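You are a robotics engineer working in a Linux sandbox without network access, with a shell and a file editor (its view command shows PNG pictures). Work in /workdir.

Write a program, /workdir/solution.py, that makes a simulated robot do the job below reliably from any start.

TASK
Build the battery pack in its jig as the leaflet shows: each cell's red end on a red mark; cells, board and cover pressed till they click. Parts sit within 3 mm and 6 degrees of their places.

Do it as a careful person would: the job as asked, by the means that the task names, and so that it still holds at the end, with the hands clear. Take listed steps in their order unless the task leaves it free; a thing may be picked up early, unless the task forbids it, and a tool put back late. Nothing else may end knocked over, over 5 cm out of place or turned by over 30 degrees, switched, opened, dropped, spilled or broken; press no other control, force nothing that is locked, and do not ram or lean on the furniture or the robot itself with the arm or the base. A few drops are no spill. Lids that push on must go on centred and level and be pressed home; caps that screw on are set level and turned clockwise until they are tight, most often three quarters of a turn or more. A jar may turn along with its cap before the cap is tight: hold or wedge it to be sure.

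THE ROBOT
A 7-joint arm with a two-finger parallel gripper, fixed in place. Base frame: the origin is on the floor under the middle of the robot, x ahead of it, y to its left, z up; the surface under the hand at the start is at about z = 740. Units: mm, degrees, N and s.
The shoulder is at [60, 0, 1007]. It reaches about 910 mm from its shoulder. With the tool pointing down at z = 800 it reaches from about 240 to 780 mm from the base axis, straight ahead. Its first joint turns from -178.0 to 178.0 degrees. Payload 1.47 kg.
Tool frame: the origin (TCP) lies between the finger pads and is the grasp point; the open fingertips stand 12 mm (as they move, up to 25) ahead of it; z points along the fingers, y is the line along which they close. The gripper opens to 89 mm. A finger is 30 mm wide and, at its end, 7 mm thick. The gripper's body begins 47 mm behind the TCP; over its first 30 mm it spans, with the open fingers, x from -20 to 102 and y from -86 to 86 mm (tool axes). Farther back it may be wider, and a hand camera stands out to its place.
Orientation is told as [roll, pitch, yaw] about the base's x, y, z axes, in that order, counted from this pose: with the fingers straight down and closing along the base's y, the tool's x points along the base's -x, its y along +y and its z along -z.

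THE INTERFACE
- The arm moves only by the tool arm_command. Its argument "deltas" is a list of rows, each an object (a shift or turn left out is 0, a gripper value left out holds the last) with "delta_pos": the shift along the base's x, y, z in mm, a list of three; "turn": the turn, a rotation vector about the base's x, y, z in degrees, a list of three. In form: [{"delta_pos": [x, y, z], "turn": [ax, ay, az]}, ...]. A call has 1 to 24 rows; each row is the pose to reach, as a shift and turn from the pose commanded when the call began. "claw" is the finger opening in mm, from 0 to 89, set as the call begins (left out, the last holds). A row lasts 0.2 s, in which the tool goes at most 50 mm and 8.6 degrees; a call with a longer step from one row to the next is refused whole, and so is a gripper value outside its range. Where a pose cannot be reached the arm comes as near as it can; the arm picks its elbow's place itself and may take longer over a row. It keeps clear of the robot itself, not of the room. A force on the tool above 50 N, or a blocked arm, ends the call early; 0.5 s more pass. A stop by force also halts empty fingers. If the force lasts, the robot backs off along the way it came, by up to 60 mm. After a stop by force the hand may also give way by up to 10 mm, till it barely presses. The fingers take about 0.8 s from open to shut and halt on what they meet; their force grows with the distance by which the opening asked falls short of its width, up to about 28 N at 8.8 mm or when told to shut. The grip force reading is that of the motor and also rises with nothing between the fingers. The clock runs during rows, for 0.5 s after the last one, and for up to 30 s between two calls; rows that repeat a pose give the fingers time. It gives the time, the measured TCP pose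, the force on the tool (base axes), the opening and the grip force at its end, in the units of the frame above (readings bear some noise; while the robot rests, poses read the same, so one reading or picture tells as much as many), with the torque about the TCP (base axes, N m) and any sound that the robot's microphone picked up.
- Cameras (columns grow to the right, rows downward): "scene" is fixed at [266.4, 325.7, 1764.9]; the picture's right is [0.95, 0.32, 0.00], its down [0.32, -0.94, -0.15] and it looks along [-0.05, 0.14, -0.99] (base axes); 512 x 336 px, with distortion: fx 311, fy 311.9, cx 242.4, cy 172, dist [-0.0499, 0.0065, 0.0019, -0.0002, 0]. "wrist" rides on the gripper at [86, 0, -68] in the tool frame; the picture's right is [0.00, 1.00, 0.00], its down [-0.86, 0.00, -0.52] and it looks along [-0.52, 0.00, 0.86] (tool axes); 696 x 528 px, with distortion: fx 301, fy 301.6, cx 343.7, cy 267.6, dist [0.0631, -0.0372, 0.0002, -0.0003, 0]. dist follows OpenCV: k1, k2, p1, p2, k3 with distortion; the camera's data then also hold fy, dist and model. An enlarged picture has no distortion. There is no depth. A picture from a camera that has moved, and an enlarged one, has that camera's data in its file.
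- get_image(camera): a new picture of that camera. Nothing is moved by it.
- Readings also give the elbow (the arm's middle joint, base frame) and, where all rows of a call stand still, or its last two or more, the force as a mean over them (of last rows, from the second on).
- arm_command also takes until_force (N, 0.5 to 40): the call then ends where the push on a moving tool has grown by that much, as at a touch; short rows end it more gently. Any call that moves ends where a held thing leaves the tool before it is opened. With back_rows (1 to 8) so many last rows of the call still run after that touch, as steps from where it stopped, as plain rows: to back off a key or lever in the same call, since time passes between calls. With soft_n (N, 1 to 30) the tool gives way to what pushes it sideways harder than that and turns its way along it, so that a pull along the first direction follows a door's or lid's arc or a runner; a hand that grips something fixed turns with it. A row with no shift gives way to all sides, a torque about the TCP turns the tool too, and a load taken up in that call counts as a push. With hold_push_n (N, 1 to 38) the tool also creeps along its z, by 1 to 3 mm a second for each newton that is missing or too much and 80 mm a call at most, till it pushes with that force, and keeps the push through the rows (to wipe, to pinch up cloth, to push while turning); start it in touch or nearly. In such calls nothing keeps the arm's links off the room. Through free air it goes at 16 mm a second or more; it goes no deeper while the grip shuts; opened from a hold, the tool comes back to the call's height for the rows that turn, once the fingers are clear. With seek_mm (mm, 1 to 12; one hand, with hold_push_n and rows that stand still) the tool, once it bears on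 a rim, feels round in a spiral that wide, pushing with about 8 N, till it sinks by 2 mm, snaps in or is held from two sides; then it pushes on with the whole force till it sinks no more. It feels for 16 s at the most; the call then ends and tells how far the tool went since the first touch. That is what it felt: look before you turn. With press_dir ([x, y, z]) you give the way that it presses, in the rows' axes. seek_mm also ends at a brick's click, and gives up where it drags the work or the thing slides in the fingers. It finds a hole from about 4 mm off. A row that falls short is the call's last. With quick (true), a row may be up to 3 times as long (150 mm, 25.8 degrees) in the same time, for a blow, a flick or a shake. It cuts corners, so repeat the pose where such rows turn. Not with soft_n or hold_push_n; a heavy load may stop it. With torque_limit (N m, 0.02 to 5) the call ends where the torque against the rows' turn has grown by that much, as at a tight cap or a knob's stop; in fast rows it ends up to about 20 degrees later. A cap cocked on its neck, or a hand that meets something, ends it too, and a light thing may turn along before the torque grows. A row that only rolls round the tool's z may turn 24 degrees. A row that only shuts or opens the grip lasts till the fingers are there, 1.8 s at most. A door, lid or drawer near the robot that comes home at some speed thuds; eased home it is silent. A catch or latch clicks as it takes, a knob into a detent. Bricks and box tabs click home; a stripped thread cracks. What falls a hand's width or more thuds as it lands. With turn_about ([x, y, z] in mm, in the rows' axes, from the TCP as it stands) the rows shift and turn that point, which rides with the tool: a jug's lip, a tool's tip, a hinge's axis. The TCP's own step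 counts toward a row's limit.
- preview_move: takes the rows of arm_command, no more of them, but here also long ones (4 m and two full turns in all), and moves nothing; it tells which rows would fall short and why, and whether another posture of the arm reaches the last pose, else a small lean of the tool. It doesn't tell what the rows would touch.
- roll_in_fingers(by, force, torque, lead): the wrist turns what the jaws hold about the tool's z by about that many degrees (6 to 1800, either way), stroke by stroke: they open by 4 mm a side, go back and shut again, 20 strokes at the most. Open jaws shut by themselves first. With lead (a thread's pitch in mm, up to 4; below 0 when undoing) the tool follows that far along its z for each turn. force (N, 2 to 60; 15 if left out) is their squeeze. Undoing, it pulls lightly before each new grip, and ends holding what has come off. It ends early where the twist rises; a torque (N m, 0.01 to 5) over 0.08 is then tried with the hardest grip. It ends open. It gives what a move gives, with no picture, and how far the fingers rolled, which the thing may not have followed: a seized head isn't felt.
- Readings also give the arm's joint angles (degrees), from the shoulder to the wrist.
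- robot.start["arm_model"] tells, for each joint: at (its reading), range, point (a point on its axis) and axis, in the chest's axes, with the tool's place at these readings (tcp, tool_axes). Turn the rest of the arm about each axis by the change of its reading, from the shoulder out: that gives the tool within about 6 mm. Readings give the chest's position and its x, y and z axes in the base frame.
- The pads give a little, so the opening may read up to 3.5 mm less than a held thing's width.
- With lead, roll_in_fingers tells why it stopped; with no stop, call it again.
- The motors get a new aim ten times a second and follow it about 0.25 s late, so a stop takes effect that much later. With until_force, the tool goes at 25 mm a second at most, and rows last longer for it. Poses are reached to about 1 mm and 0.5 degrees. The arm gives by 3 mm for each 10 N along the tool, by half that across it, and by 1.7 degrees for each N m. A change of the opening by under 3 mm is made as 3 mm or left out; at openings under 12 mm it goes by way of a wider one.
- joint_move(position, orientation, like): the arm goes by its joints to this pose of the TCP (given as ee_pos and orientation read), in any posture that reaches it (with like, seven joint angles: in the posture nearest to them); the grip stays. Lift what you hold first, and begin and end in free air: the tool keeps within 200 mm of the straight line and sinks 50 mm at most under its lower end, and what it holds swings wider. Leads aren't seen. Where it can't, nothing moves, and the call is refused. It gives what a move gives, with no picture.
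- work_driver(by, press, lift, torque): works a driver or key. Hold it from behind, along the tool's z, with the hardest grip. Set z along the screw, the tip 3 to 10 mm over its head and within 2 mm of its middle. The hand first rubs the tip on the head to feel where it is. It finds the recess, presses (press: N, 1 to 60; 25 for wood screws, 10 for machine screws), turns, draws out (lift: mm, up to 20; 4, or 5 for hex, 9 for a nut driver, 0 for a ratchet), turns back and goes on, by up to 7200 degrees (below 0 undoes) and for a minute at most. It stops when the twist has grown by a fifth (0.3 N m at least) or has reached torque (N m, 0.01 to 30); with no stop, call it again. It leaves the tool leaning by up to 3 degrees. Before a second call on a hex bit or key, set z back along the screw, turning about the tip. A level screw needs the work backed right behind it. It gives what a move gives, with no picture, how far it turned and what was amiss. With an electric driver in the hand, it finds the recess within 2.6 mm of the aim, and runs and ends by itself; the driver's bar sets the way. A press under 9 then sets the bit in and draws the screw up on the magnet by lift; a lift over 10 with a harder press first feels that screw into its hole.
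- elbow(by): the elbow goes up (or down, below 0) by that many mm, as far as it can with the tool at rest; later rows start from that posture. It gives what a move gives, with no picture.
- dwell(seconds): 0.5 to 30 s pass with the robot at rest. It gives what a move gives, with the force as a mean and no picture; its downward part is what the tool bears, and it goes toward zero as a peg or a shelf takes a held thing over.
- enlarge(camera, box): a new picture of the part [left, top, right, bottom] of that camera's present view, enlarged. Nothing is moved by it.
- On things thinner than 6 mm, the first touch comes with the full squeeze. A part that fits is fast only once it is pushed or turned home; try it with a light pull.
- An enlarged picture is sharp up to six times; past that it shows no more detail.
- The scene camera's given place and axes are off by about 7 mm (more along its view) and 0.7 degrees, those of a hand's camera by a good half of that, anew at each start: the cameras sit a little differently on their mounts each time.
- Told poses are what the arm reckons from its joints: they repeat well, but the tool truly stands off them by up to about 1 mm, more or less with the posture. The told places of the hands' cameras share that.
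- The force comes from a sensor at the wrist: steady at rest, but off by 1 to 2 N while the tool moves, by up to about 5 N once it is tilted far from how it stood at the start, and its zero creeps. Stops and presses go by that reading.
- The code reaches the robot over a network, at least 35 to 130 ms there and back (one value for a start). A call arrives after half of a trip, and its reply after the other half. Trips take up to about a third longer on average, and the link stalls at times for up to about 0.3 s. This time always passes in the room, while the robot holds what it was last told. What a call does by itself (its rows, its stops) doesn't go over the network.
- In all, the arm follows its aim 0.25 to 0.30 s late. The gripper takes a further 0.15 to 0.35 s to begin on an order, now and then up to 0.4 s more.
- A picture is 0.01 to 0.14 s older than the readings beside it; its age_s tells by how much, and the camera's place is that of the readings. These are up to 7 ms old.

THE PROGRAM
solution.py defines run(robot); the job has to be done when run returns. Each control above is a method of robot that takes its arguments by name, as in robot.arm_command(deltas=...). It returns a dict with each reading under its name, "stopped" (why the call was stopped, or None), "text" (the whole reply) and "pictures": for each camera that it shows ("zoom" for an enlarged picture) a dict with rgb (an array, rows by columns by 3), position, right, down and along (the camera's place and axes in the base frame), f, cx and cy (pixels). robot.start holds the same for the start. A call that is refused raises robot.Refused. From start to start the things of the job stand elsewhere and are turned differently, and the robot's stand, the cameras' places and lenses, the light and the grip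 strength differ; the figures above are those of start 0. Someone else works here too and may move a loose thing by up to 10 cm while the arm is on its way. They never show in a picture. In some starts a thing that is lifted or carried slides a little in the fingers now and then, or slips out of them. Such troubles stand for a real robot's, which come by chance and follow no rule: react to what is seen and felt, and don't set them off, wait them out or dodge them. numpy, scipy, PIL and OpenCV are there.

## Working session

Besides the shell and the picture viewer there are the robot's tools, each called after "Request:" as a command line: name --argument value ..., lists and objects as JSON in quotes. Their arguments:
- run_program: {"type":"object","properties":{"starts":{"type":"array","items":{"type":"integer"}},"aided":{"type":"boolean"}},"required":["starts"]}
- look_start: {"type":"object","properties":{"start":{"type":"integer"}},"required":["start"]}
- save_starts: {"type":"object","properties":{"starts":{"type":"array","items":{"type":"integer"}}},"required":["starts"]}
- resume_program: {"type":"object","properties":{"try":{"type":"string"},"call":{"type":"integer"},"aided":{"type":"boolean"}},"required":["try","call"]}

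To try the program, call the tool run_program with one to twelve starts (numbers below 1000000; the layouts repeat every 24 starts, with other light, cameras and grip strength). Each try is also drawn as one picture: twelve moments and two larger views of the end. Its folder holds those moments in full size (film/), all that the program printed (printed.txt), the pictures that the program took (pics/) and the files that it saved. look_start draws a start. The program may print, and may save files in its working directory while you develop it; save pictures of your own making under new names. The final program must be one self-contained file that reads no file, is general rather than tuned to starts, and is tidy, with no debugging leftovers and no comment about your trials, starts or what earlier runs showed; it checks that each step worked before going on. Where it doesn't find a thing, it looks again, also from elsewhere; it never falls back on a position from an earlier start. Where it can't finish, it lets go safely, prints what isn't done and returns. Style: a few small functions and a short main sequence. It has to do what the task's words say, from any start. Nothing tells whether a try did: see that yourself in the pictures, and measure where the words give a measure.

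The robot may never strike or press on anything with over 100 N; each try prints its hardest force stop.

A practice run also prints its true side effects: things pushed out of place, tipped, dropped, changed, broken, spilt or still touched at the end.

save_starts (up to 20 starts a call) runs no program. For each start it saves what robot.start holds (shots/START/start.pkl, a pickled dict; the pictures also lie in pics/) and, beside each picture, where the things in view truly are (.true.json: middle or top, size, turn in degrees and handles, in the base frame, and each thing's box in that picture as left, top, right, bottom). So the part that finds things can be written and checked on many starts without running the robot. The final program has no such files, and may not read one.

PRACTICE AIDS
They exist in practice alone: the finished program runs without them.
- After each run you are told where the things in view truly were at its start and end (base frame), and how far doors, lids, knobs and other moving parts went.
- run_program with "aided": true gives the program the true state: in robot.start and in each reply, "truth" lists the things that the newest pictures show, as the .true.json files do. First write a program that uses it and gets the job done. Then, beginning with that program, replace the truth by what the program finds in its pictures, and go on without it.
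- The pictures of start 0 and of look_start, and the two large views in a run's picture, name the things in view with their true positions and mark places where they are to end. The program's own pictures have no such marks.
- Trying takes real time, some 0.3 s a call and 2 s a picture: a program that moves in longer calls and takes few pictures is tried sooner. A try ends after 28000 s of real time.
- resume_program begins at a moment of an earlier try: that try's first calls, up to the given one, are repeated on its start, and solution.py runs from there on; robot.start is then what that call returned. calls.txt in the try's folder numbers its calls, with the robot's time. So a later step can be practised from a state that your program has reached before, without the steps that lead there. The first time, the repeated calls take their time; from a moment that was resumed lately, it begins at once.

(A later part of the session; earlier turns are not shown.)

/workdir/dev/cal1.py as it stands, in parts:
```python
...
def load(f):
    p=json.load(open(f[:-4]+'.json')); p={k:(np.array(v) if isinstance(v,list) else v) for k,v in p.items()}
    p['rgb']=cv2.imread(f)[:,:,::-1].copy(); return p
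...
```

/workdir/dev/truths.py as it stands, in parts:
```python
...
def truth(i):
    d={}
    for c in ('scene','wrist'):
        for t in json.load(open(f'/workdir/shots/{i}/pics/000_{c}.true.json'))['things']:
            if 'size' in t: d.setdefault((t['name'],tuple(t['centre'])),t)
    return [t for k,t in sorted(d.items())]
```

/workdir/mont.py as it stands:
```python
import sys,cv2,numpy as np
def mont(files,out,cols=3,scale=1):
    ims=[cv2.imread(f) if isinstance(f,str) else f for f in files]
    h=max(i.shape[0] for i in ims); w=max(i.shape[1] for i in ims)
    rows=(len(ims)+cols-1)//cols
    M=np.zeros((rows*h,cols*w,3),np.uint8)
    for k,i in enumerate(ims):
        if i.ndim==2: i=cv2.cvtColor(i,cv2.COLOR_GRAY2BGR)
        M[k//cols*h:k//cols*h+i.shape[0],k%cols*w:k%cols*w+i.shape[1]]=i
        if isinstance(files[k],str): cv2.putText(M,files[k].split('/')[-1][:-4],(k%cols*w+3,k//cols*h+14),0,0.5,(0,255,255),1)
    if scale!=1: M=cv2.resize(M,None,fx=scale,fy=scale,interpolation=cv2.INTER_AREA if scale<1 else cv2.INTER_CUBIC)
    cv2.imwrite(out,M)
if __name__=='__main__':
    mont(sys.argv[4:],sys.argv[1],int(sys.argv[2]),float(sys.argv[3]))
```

View /workdir/pics/a.png

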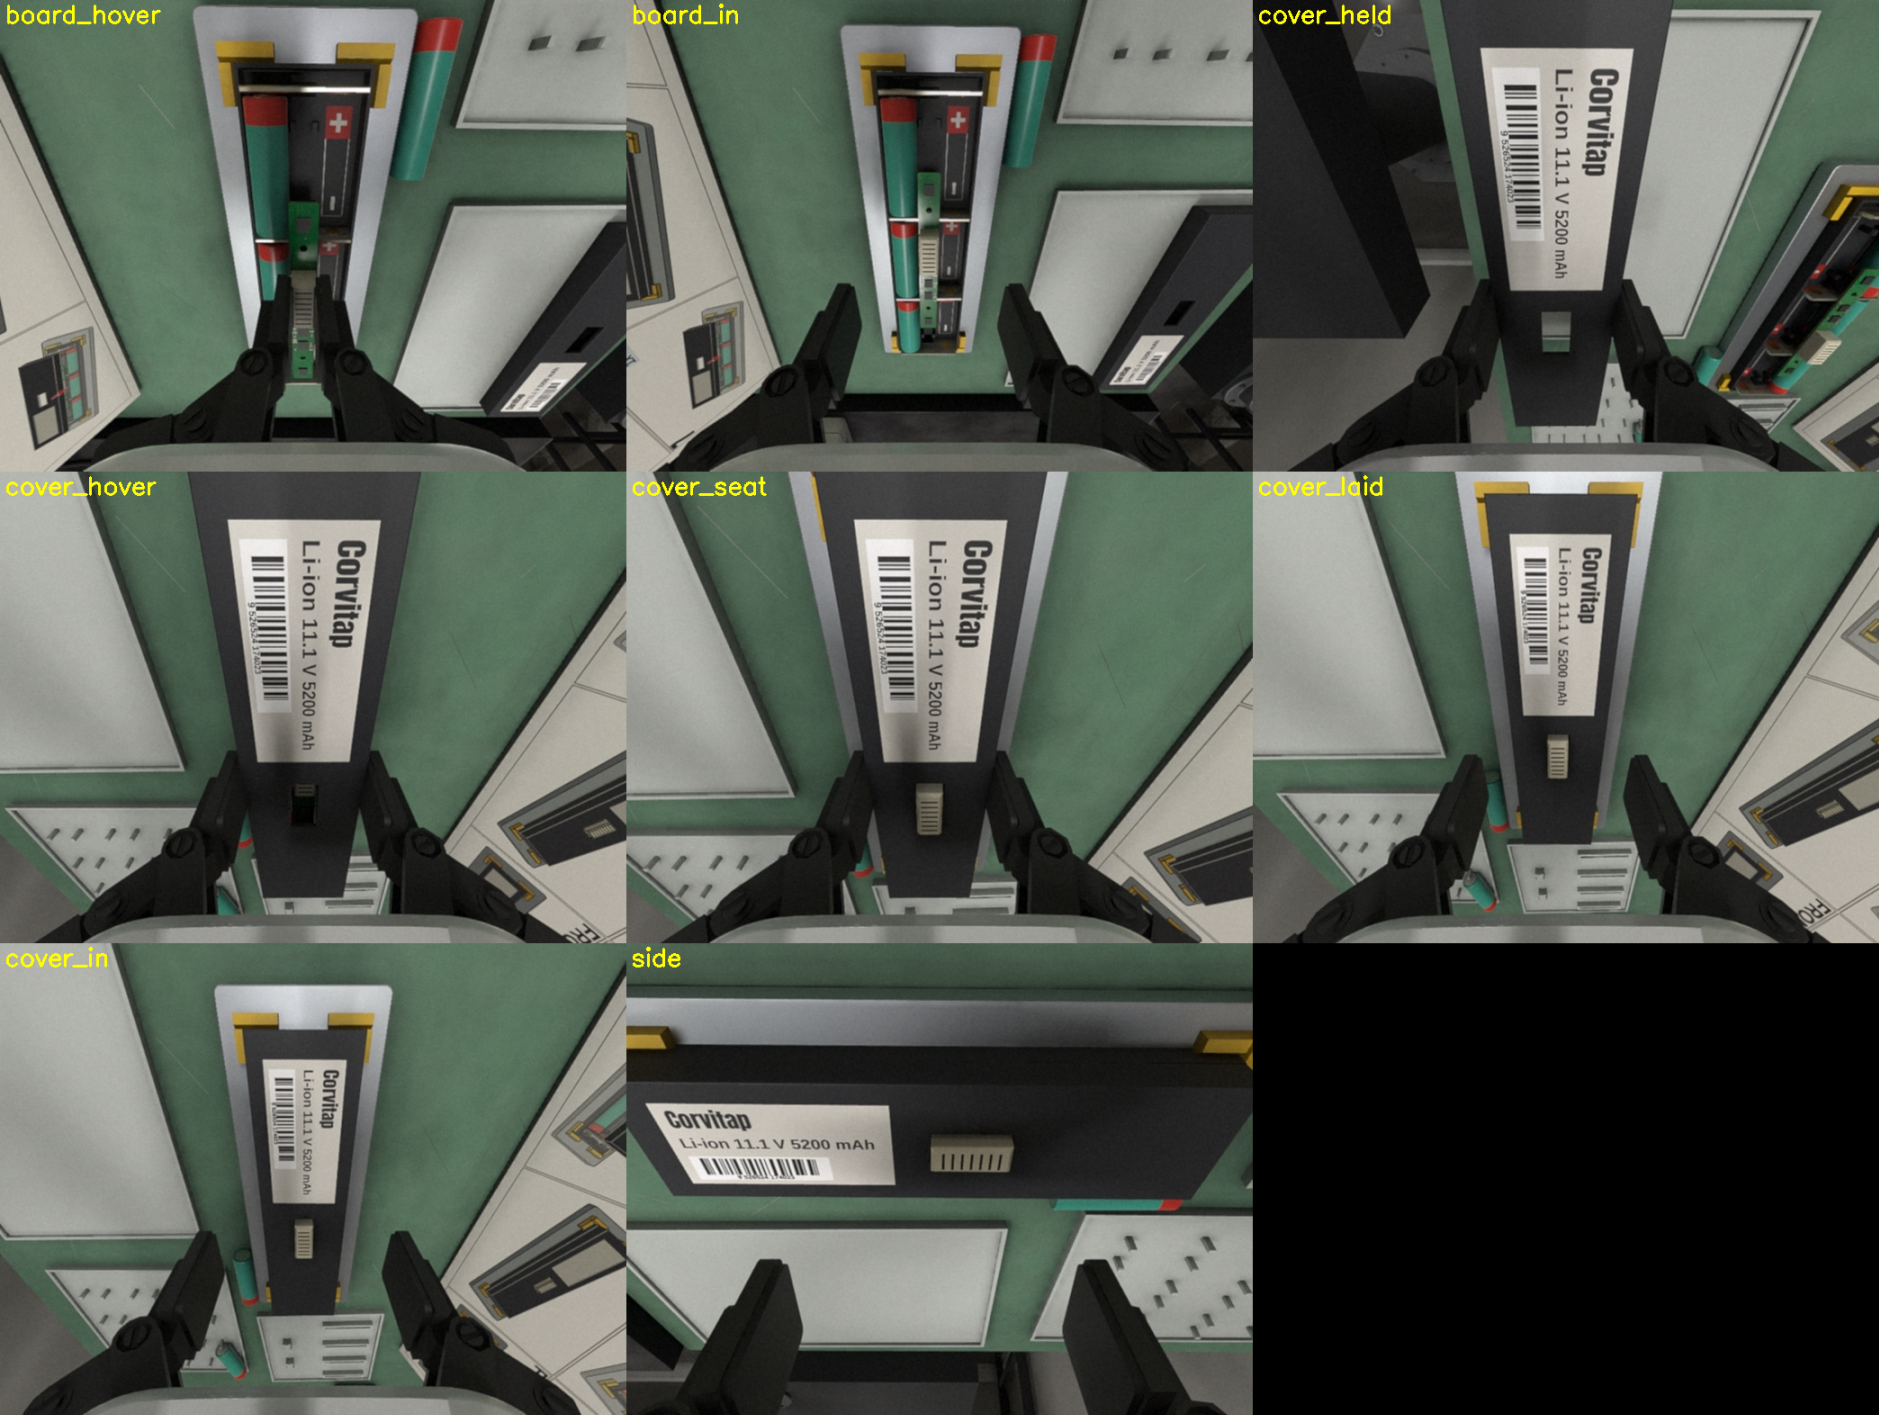

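```bash
cd /workdir; df -h . | tail -1; mkdir -p src; cat > src/a_core.py <<'EOF'
"""Builds the battery pack in its jig: shell, four contact plates, six cells, board, cover.

Poses are 4 x 4 matrices in the base frame; lengths are in mm and angles in degrees.
"""
from itertools import combinations, product

import cv2
import numpy as np
from scipy.optimize import least_squares
from scipy.spatial.transform import Rotation

BENCH_Z = 740.0
SHOULDER = np.array([60.0, 0.0, 1007.0])
UP = np.array([0.0, 0.0, 1.0])
DOWNWARD = np.diag([-1.0, 1.0, -1.0, 1.0])


class Trouble(Exception):
    """A step did not work as it should."""


# ---------------------------------------------------------------- poses

def pose(position=(0, 0, 0), yaw=0.0, lean=(0, 0, 0)):
    """A turn about z, then a lean (rotation vector), then a shift."""
    result = np.eye(4)
    result[:3, :3] = (Rotation.from_rotvec(lean, degrees=True)
                      * Rotation.from_rotvec(UP * yaw, degrees=True)).as_matrix()
    result[:3, 3] = position
    return result


def split(matrix):
    """The position, yaw and lean that pose() would take to give this matrix."""
    axis = np.cross(UP, matrix[:3, 2])
    sine = np.linalg.norm(axis)
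    lean = axis * np.degrees(np.arctan2(sine, matrix[2, 2])) / max(sine, 1e-9)
    level = pose(lean=-lean) @ matrix
    return matrix[:3, 3].copy(), np.degrees(np.arctan2(level[1, 0], level[0, 0])), lean


def shift(x=0.0, y=0.0, z=0.0):
    return pose((x, y, z))


def inverse(matrix):
    return np.linalg.inv(matrix)


def carry(matrix, points):
    return np.asarray(points, float) @ matrix[:3, :3].T + matrix[:3, 3]


def rotation_between(start, end):
    return Rotation.from_matrix(end[:3, :3] @ start[:3, :3].T).as_rotvec(degrees=True)


def apart(one, other):
    """The distance and the angle between two poses."""
    return np.linalg.norm(one[:3, 3] - other[:3, 3]), np.linalg.norm(rotation_between(one, other))


def wrap(angle):
    return (angle + 180) % 360 - 180


def azimuth(point):
    return np.degrees(np.arctan2(point[1] - SHOULDER[1], point[0] - SHOULDER[0]))


def raised(matrix, height):
    return shift(z=height - matrix[2, 3]) @ matrix


def fingertip(opening):
    """How far the fingertips stand ahead of the TCP."""
    return np.interp(opening, [0, 6, 13, 25, 30, 40, 57, 70, 89],
                     [24.8, 25.2, 25.5, 25.5, 25.2, 24.4, 22, 19, 12.2])


# ---------------------------------------------------------------- the arm

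class Arm:
    """Moves the tool to absolute poses and keeps the latest readings."""

    def __init__(self, robot):
        self.robot, self.reading, self.snaps = robot, robot.start, 0
        self.aim = self.tool

    @property
    def tool(self):
        result = shift(*self.reading["ee_pos"])
        result[:3, :3] = Rotation.from_euler("xyz", self.reading["orientation"], degrees=True).as_matrix()
        return result @ DOWNWARD

    @property
    def opening(self):
        return self.reading["gripper_width"]

    def command(self, rows, **options):
        self.reading = self.robot.arm_command(deltas=rows, **options)
        self.snaps += any(word in str(self.reading.get("heard")) for word in ("snap", "click"))
        return self.reading["stopped"]

    def twist_to(self, goal):
        """The turn about the vertical that leaves the last joint nearest its middle, and that joint's angle."""
        here = self.reading["joint angles"][6] + wrap(azimuth(goal[:3, 3]) - azimuth(self.aim[:3, 3]))
        joint = wrap(here - split(goal @ DOWNWARD)[1] + split(self.aim @ DOWNWARD)[1])
        return here - joint, joint

    def path(self, goal, step):
        (start, yaw, lean), (end, _, end_lean) = split(self.aim @ DOWNWARD), split(goal @ DOWNWARD)
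        twist = self.twist_to(goal)[0]
        if abs(wrap(twist)) < 20:
            twist = wrap(twist)
        count = max(np.linalg.norm(end - start) / step, np.hypot(twist, np.linalg.norm(end_lean - lean)) / 7.5, 1)
        return [pose(start + t * (end - start), yaw + t * twist, lean + t * (end_lean - lean)) @ DOWNWARD
                for t in np.linspace(0, 1, int(np.ceil(count)) + 1)[1:]]

    def rows(self, poses):
        return [{"delta_pos": (p[:3, 3] - self.aim[:3, 3]).tolist(), "turn": rotation_between(self.aim, p).tolist()}
                for p in poses]

    def follow(self, poses, **options):
        """Runs through the poses; tells why it was stopped, if it was."""
        for first in range(0, len(poses), 22):
            part = poses[first:first + 22]
            stopped = self.command(self.rows(part), **options)
            if stopped:
                line = part[-1][:3, 3] - self.aim[:3, 3]
                gone = (self.tool[:3, 3] - self.aim[:3, 3]) @ line / max(line @ line, 1e-6)
                on_line = shift(*(gone * line)) @ self.aim
                self.aim = on_line if max(apart(on_line, self.tool)) < 2.5 else self.tool
                return stopped
            self.aim = part[-1]
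        return None

    def move(self, goal, step=40, settle=0, **options):
        """A move through free air."""
        for _ in range(3):
            stopped = self.follow(self.path(goal, step) + [goal] * settle, **options)
            if stopped:
                raise Trouble("a move was stopped: " + stopped)
            if max(apart(self.tool, goal)) < 2:
                drift = 0.3 * (self.tool[:3, 3] - goal[:3, 3])
                self.aim = shift(*drift) @ goal @ pose(lean=0.3 * goal[:3, :3].T @ rotation_between(goal, self.tool))
                return
            self.aim = self.tool
        raise Trouble("a pose is out of reach")

    def touch(self, goal, force=4, step=3):
        """Goes toward the goal till something resists; tells whether something did."""
        return bool(self.follow(self.path(goal, step), until_force=force))

    def grip(self, opening):
        self.command([{"delta_pos": [0, 0, 0]}], claw=float(opening))

    def reaches(self, *goals):
        poses = [p for goal in goals for p in self.path(goal, 1000)[2::3] + [goal]]
        return "would fall short" not in self.robot.preview_move(deltas=self.rows(poses[-24:]))

    def unwind(self, goal):
        """Goes to the goal by the joints, ending with the elbow straight above the arm."""
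        heading = azimuth(goal[:3, 3])
        like = [heading, 0, 0, 110, 0, 75, wrap(heading - split(goal @ DOWNWARD)[1] - 180)]
        angles = Rotation.from_matrix((goal @ DOWNWARD)[:3, :3]).as_euler("xyz", degrees=True)
        self.reading = self.robot.joint_move(position=goal[:3, 3].tolist(), orientation=angles.tolist(),
                                             like=[float(angle) for angle in like])
        self.aim = self.tool


EOF
cat > src/b_view.py <<'EOF'
# ---------------------------------------------------------------- pictures

class View:
    """A picture with its camera; mount is the correction to the camera's told pose."""

    def __init__(self, picture, mount=np.eye(4)):
        self.rgb, self.focal = picture["rgb"], np.array([picture["f"], picture.get("fy", picture["f"])])
        self.centre, self.distortion = np.array([picture["cx"], picture["cy"]]), picture.get("dist", [0, 0])[:2]
        self.told = shift(*picture["position"])
        self.told[:3, :3] = np.transpose([picture["right"], picture["down"], picture["along"]])
        self.camera = self.told @ mount

    def project(self, points):
        local = (np.asarray(points, float) - self.camera[:3, 3]) @ self.camera[:3, :3]
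        flat = local[..., :2] / np.maximum(local[..., 2:], 1e-3)
        radius = np.minimum((flat ** 2).sum(-1, keepdims=True), 2)
        return flat * (1 + self.distortion[0] * radius + self.distortion[1] * radius ** 2) * self.focal + self.centre


def sample(image, pixels):
    """The image's values at these pixels; NaN outside it."""
    pixels = np.clip(pixels, -9, 9999).astype(np.float32)
    return cv2.remap(image.astype(np.float32, copy=False), pixels[..., 0], pixels[..., 1], cv2.INTER_LINEAR,
                     borderValue=(np.nan,) * 3)


def find_mat(view):
    """The bench's frame (origin at the middle of the mat's front edge, y to the back) and the mat's width."""
    x, y = np.meshgrid(np.arange(-1000, 1000, 4.0), np.arange(-1000, 1000, 4.0))
    points = np.dstack([x, y, np.full_like(x, BENCH_Z)])
    red, green, blue = np.moveaxis(sample(np.log(view.rgb + 8.0), view.project(points)), -1, 0)
    mask = cv2.morphologyEx(np.uint8(green - np.maximum(red, blue) / 2 - (red + blue) / 4 > 0.15), cv2.MORPH_OPEN, np.ones((3, 3)))
    count, labels, stats, _ = cv2.connectedComponentsWithStats(cv2.dilate(mask, np.ones((15, 15))))
    if count < 2 or stats[1:, 4].max() < 2500:
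        raise Trouble("the mat is not in sight")
    mat = points[(labels == 1 + stats[1:, 4].argmax()) & (mask > 0)]
    middle, _, angle = cv2.minAreaRect(np.float32(mat[:, :2]))
    outward = np.degrees(np.arctan2(middle[1], middle[0]))
    yaw = min(angle + 90 * np.arange(4), key=lambda a: abs(wrap(a + 80 - outward)))
    local = carry(pose(yaw=-yaw), mat)
    (left, front), (right, _) = np.percentile(local[:, :2], [0.3, 99.7], axis=0)
    return pose(yaw=yaw) @ shift((left + right) / 2, front, BENCH_Z), right - left


EOF
cat > dev/collect.py <<'EOF'
import pickle
def run(robot):
    arm=Arm(robot); log={}; truth={}
    def note(r):
        for t in (r.get('truth') or []) if not isinstance(r.get('truth'),dict) else r['truth'].get('things',[]):
            if 'size' in t: truth[(t['name'],tuple(np.round(np.array(t['centre'][:2])/12)))]=t
    def shot(tag,pts):
        told=arm.tool@shift(86,0,-68); told[:3,:3]=arm.tool[:3,:3]@np.array([[0,1,0],[-.857,0,-.515],[-.515,0,.857]]).T
        c=carry(inverse(told),pts); uv=c[:,:2]/c[:,2:]*301+[348,264]
        mid=(uv.max(0)+uv.min(0))/2; half=max(((uv.max(0)-uv.min(0))/2/[348,264]).max(),1/6); half=min(half,1)*np.array([348,264])
        mid=np.clip(mid,half,np.array([696,528])-half)
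        r=robot.enlarge(camera='wrist',box=[int(b) for b in np.r_[mid-half,mid+half]]); note(r)
        log[tag]=(r['pictures']['zoom'],{k:v for k,v in arm.reading.items() if k not in('pictures','truth','text')})
    def box(T,x,y): return carry(T,[[i*x,j*y,0] for i in(-1,1) for j in(-1,1)])
    note(robot.start)
    bench,width=find_mat(View(robot.start['pictures']['scene']))
    print('bench',split(bench)[:2],width)
    over=bench@pose((0,235,385),-90,(10,0,0))@DOWNWARD
    g=arm.aim.copy(); g[:3,3]=carry(bench,(0,170,340)); arm.move(g)
    arm.unwind(g@inverse(g)@bench@pose((0,170,340),-90)@DOWNWARD); print(arm.reading['joint angles'],arm.reading['stopped'])
    arm.move(over,settle=2); print(arm.reading['joint angles'])
    r=robot.get_image(camera='wrist'); note(r); log['wide']=(r['pictures']['wrist'],dict(ee_pos=arm.reading['ee_pos'],orientation=arm.reading['orientation'],gripper_width=arm.opening))
    bench,width=find_mat(View(r['pictures']['wrist'])); print('bench',split(bench)[:2],width)
    shot('over',box(bench@shift(0,240,0),365,250))
    T=lambda n:[pose(t['centre'],t['yaw']) for (k,_),t in truth.items() if k==n]
    by=split(bench)[1]
    def hover(P,yaw,h,lean=(0,0,0)):
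        p=carry(inverse(bench),P); p[0]=min(p[0],width/2-130); p[1]=min(p[1],350); p=carry(bench,p)
        d=p[:2]-SHOULDER[:2]; p[:2]=SHOULDER[:2]+d*min(1,670/np.linalg.norm(d))
        arm.move(pose((p[0],p[1],h),yaw,lean)@DOWNWARD,settle=2)
    S=T('battery shell')[0]; sy=split(S)[1]; C=S@shift(21,0,-9)
    for k,(yaw,h,lean) in enumerate([(-90,930,(15,0,0)),(-180,850,(0,0,0)),(-90,840,(0,0,0)),(0,850,(0,0,0))]):
        hover(C[:3,3],sy+yaw,h,S[:3,:3]@lean); shot('cal%d'%k,box(C,90,35))
    V=T('battery cover')[0]; hover(V[:3,3],split(V)[1],880); shot('cover',box(V@shift(z=7),125,40))
    J=T('battery jig')[0]; jy=by+wrap(2*(split(J)[1]-by))/2; hover(J[:3,3],jy,900); shot('jig',box(J,140,60))
    P=T('plate tray')[0]; py=by+wrap(2*(split(P)[1]-by))/2
    hover(P[:3,3],py,930); shot('ptray',box(P,105,90))
    pl=sorted(T('contact plate'),key=lambda t:carry(inverse(bench),t[:3,3])[0])
    for k in (0,-1): hover(pl[k][:3,3],py,840); shot('plate%d'%k,box(pl[k],35,40))
    for k,c in enumerate(T('lithium cell')+T('protection board')):
        cy=split(c)[1]; yaw=by-25+wrap(4*(cy-by+25))/4
        hover(c[:3,3],yaw,850); shot('cell%d'%k if k<len(T('lithium cell')) else 'board',box(c,85,60))
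    pickle.dump((log,list(truth.values()),bench,width),open('log.pkl','wb'))
EOF
cat src/a_core.py src/b_view.py dev/collect.py > solution.py
```

```text
/dev/vda        252G  1.7G   80G   3% /
```

Request:
run_program --starts '[0,7]' --aided true

```text
start 0: the program ran to its end; ended at 49 s after 37 calls; force stops 0; side effects: none; picture: runs/014_start0/film.png
truly, at the start (base frame, mm): battery jig middle [110.0, 595.0, 749.0], turned 0.0 degrees; battery shell middle [30.0, 459.0, 756.0], turned 1.0 degrees; contact plate middle [293.0, 648.0, 753.0], turned 2.0 degrees; protection board middle [468.0, 459.0, 746.0], turned -136.0 degrees; battery cover middle [32.0, 371.0, 751.0], turned 1.0 degrees; lithium cell middle [206.0, 539.0, 749.0], turned 1.0 degrees; lithium cell middle [355.0, 378.0, 753.0], turned 180.0 degrees; lithium cell middle [208.0, 322.0, 749.0], turned 20.0 degrees; lithium cell middle [368.0, 502.0, 753.0], turned 14.0 degrees; lithium cell middle [247.0, 439.0, 753.0], turned 117.0 degrees; lithium cell middle [474.0, 676.0, 749.0], turned -91.0 degrees; shell tray middle [31.0, 415.0, 743.0], turned 1.0 degrees; cell tray middle [305.0, 430.0, 747.0], turned 0.0 degrees
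truly, at the end (base frame, mm): battery jig middle [110.0, 595.0, 749.0], turned 0.0 degrees; battery shell middle [30.0, 459.0, 756.0], turned 1.0 degrees; contact plate middle [377.0, 652.0, 753.0], turned 2.0 degrees; contact plate middle [419.0, 653.0, 753.0], turned 2.0 degrees; protection board middle [468.0, 459.0, 746.0], turned -136.0 degrees; battery cover middle [32.0, 371.0, 751.0], turned 1.0 degrees; lithium cell middle [206.0, 539.0, 749.0], turned 1.0 degrees; lithium cell middle [355.0, 378.0, 753.0], turned 180.0 degrees; lithium cell middle [208.0, 322.0, 749.0], turned 20.0 degrees; lithium cell middle [368.0, 502.0, 753.0], turned 14.0 degrees; lithium cell middle [247.0, 439.0, 753.0], turned 117.0 degrees; lithium cell middle [474.0, 676.0, 749.0], turned -91.0 degrees; cell tray middle [305.0, 430.0, 747.0], turned 0.0 degrees; plate tray middle [358.0, 619.0, 746.0], turned 2.0 degrees; shell tray middle [31.0, 415.0, 743.0], turned 1.0 degrees; battery leaflet middle [157.0, 839.0, 873.0], turned -6.0 degrees
bench (array([205.38583575, 301.45917276, 740.        ]), np.float64(0.7161599993705751)) 674.4717590359212
[84.5, 2.9, -11.8, 95.0, 0.6, 82.2, -18.0] None
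[83.4, 8.3, -10.6, 83.8, 4.6, 78.5, -18.3]
bench (array([202., 304., 740.]), np.float64(-1.4033418597069752e-14)) 660.0000000000001

start 7: the program ran to its end; ended at 48 s after 37 calls; force stops 0; side effects: none; picture: runs/014_start7/film.png
truly, at the start (base frame, mm): battery jig middle [465.0, 518.0, 749.0], turned 149.0 degrees; battery shell middle [325.0, 432.0, 756.0], turned -48.0 degrees; contact plate middle [622.0, 396.0, 753.0], turned -28.0 degrees; contact plate middle [659.0, 376.0, 753.0], turned -28.0 degrees; contact plate middle [696.0, 357.0, 753.0], turned -28.0 degrees; contact plate middle [733.0, 337.0, 753.0], turned -28.0 degrees; protection board middle [662.0, 265.0, 753.0], turned 153.0 degrees; battery cover middle [260.0, 373.0, 751.0], turned -48.0 degrees; lithium cell middle [294.0, 229.0, 749.0], turned 130.0 degrees; lithium cell middle [587.0, 130.0, 749.0], turned -135.0 degrees; lithium cell middle [444.0, 76.0, 749.0], turned 124.0 degrees; lithium cell middle [649.0, 109.0, 749.0], turned 142.0 degrees; lithium cell middle [576.0, 40.0, 749.0], turned -155.0 degrees; lithium cell middle [517.0, 194.0, 753.0], turned -45.0 degrees; cell tray middle [484.0, 195.0, 747.0], turned -45.0 degrees
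truly, at the end (base frame, mm): battery jig middle [465.0, 518.0, 749.0], turned 149.0 degrees; battery shell middle [325.0, 432.0, 756.0], turned -48.0 degrees; contact plate middle [622.0, 396.0, 753.0], turned -28.0 degrees; contact plate middle [659.0, 376.0, 753.0], turned -28.0 degrees; contact plate middle [696.0, 357.0, 753.0], turned -28.0 degrees; contact plate middle [733.0, 337.0, 753.0], turned -28.0 degrees; protection board middle [662.0, 265.0, 753.0], turned 153.0 degrees; battery cover middle [260.0, 373.0, 751.0], turned -48.0 degrees; lithium cell middle [294.0, 229.0, 749.0], turned 130.0 degrees; lithium cell middle [587.0, 130.0, 749.0], turned -135.0 degrees; lithium cell middle [649.0, 109.0, 749.0], turned 142.0 degrees; lithium cell middle [576.0, 40.0, 749.0], turned -155.0 degrees; lithium cell middle [517.0, 194.0, 753.0], turned -45.0 degrees; plate tray middle [663.0, 338.0, 746.0], turned -28.0 degrees; cell tray middle [484.0, 195.0, 747.0], turned -45.0 degrees; battery leaflet middle [691.0, 645.0, 873.0], turned -40.0 degrees
truly, parts that move: print key slides from 0 (shut) to 2 (open) mm: -0 at the start, -0 to -0 on the way, -0 at the end
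bench (array([327.21909959, 168.35841997, 740.        ]), np.float64(-44.518535614013686)) 675.1043214694674
[28.0, 0.8, 8.9, 97.6, 0.0, 81.6, -8.6] None
[28.5, 6.7, 9.5, 85.7, 0.1, 78.1, -7.5]
bench (array([322.16036414, 182.28460626, 740.        ]), np.float64(-44.74980545043946)) 681.4713772366788
```

```bash
cd /workdir; cat > dev/showlog.py <<'EOF'
import sys,pickle,cv2; sys.path.insert(0,'/workdir')
from mont import mont
L=pickle.load(open(sys.argv[1]+'/log.pkl','rb')); ims=[]
if isinstance(L,tuple): L=L[0]
for k,v in L.items():
    im=v[0]['rgb'][:,:,::-1].copy(); cv2.putText(im,k,(5,25),0,0.9,(0,255,255),2); ims.append(im)
mont(ims,'/workdir/pics/a.png',int(sys.argv[2]),float(sys.argv[3]))
EOF
python3 dev/showlog.py runs/014_start7 5 0.56
```

```text
(no output)
```

View /workdir/pics/a.png

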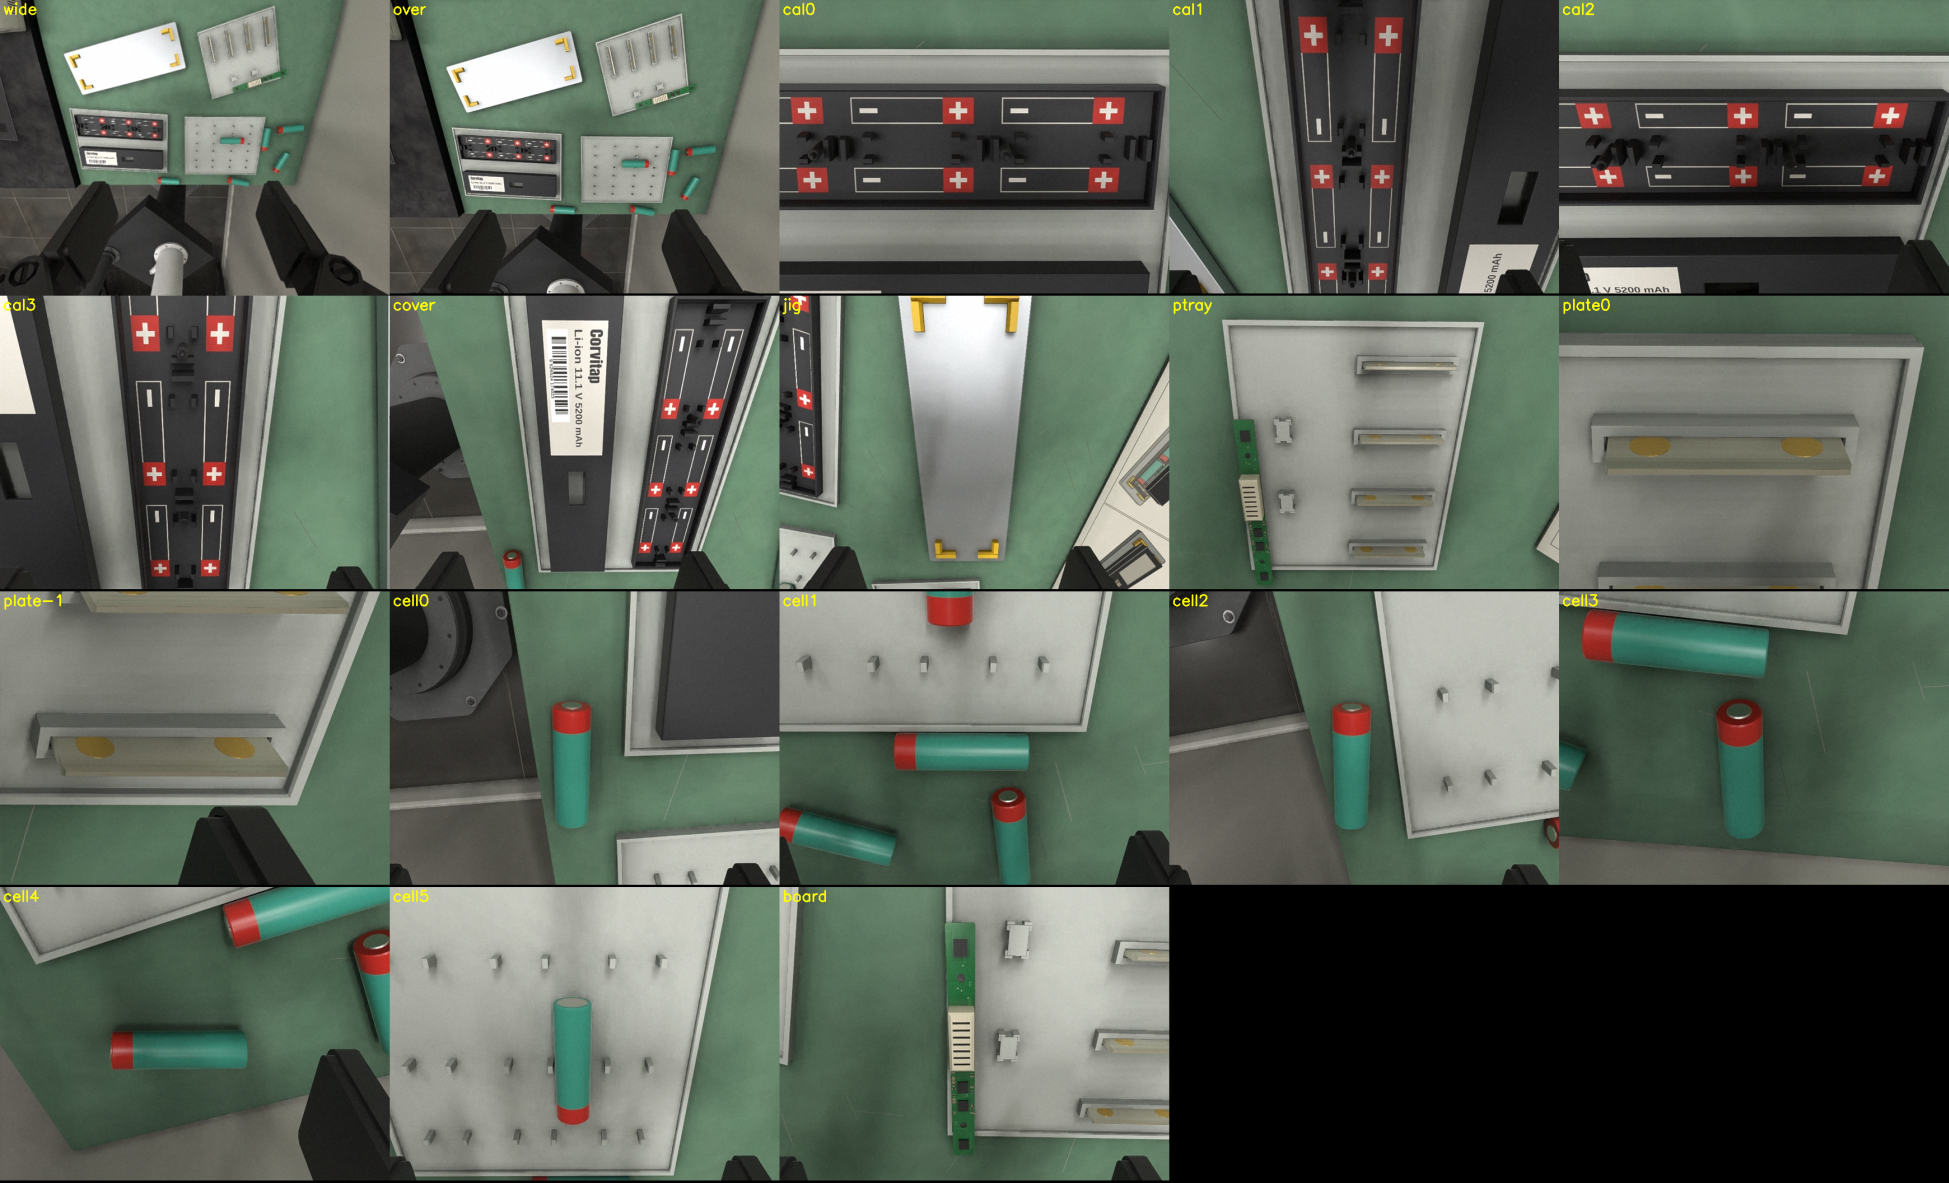

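```bash
cd /workdir; python3 - <<'EOF'
s=open('dev/collect.py').read()
s=s.replace("over=bench@pose((0,235,385),-90,(10,0,0))@DOWNWARD","over=bench@pose((0,200,380),-90,(10,0,0))@DOWNWARD")
s=s.replace("""    shot('over',box(bench@shift(0,240,0),365,250))
""","""    shot('over',box(bench@shift(0,200,0),365,230))
    arm.move(bench@pose((0,300,350),-90,(22,0,0))@DOWNWARD,settle=2); shot('back',box(bench@shift(0,370,0),365,230))
""")
s=s.replace("hover(J[:3,3],jy,900)","hover(carry(pose(J[:3,3],jy),(-35,0,0)),jy,900)")
s=s.replace("hover(P[:3,3],py,930)","hover(carry(pose(P[:3,3],py),(-45,30,0)),py,870)")
s=s.replace("hover(pl[k][:3,3],py,840)","hover(pl[k][:3,3],py,810)")
s=s.replace("print('bench',split(bench)[:2],width)","pass").replace("print(arm.reading['joint angles'],arm.reading['stopped'])","pass").replace("print(arm.reading['joint angles'])","pass")
open('dev/collect.py','w').write(s)
EOF
cat src/a_core.py src/b_view.py dev/collect.py > solution.py
```

```text
(no output)
```

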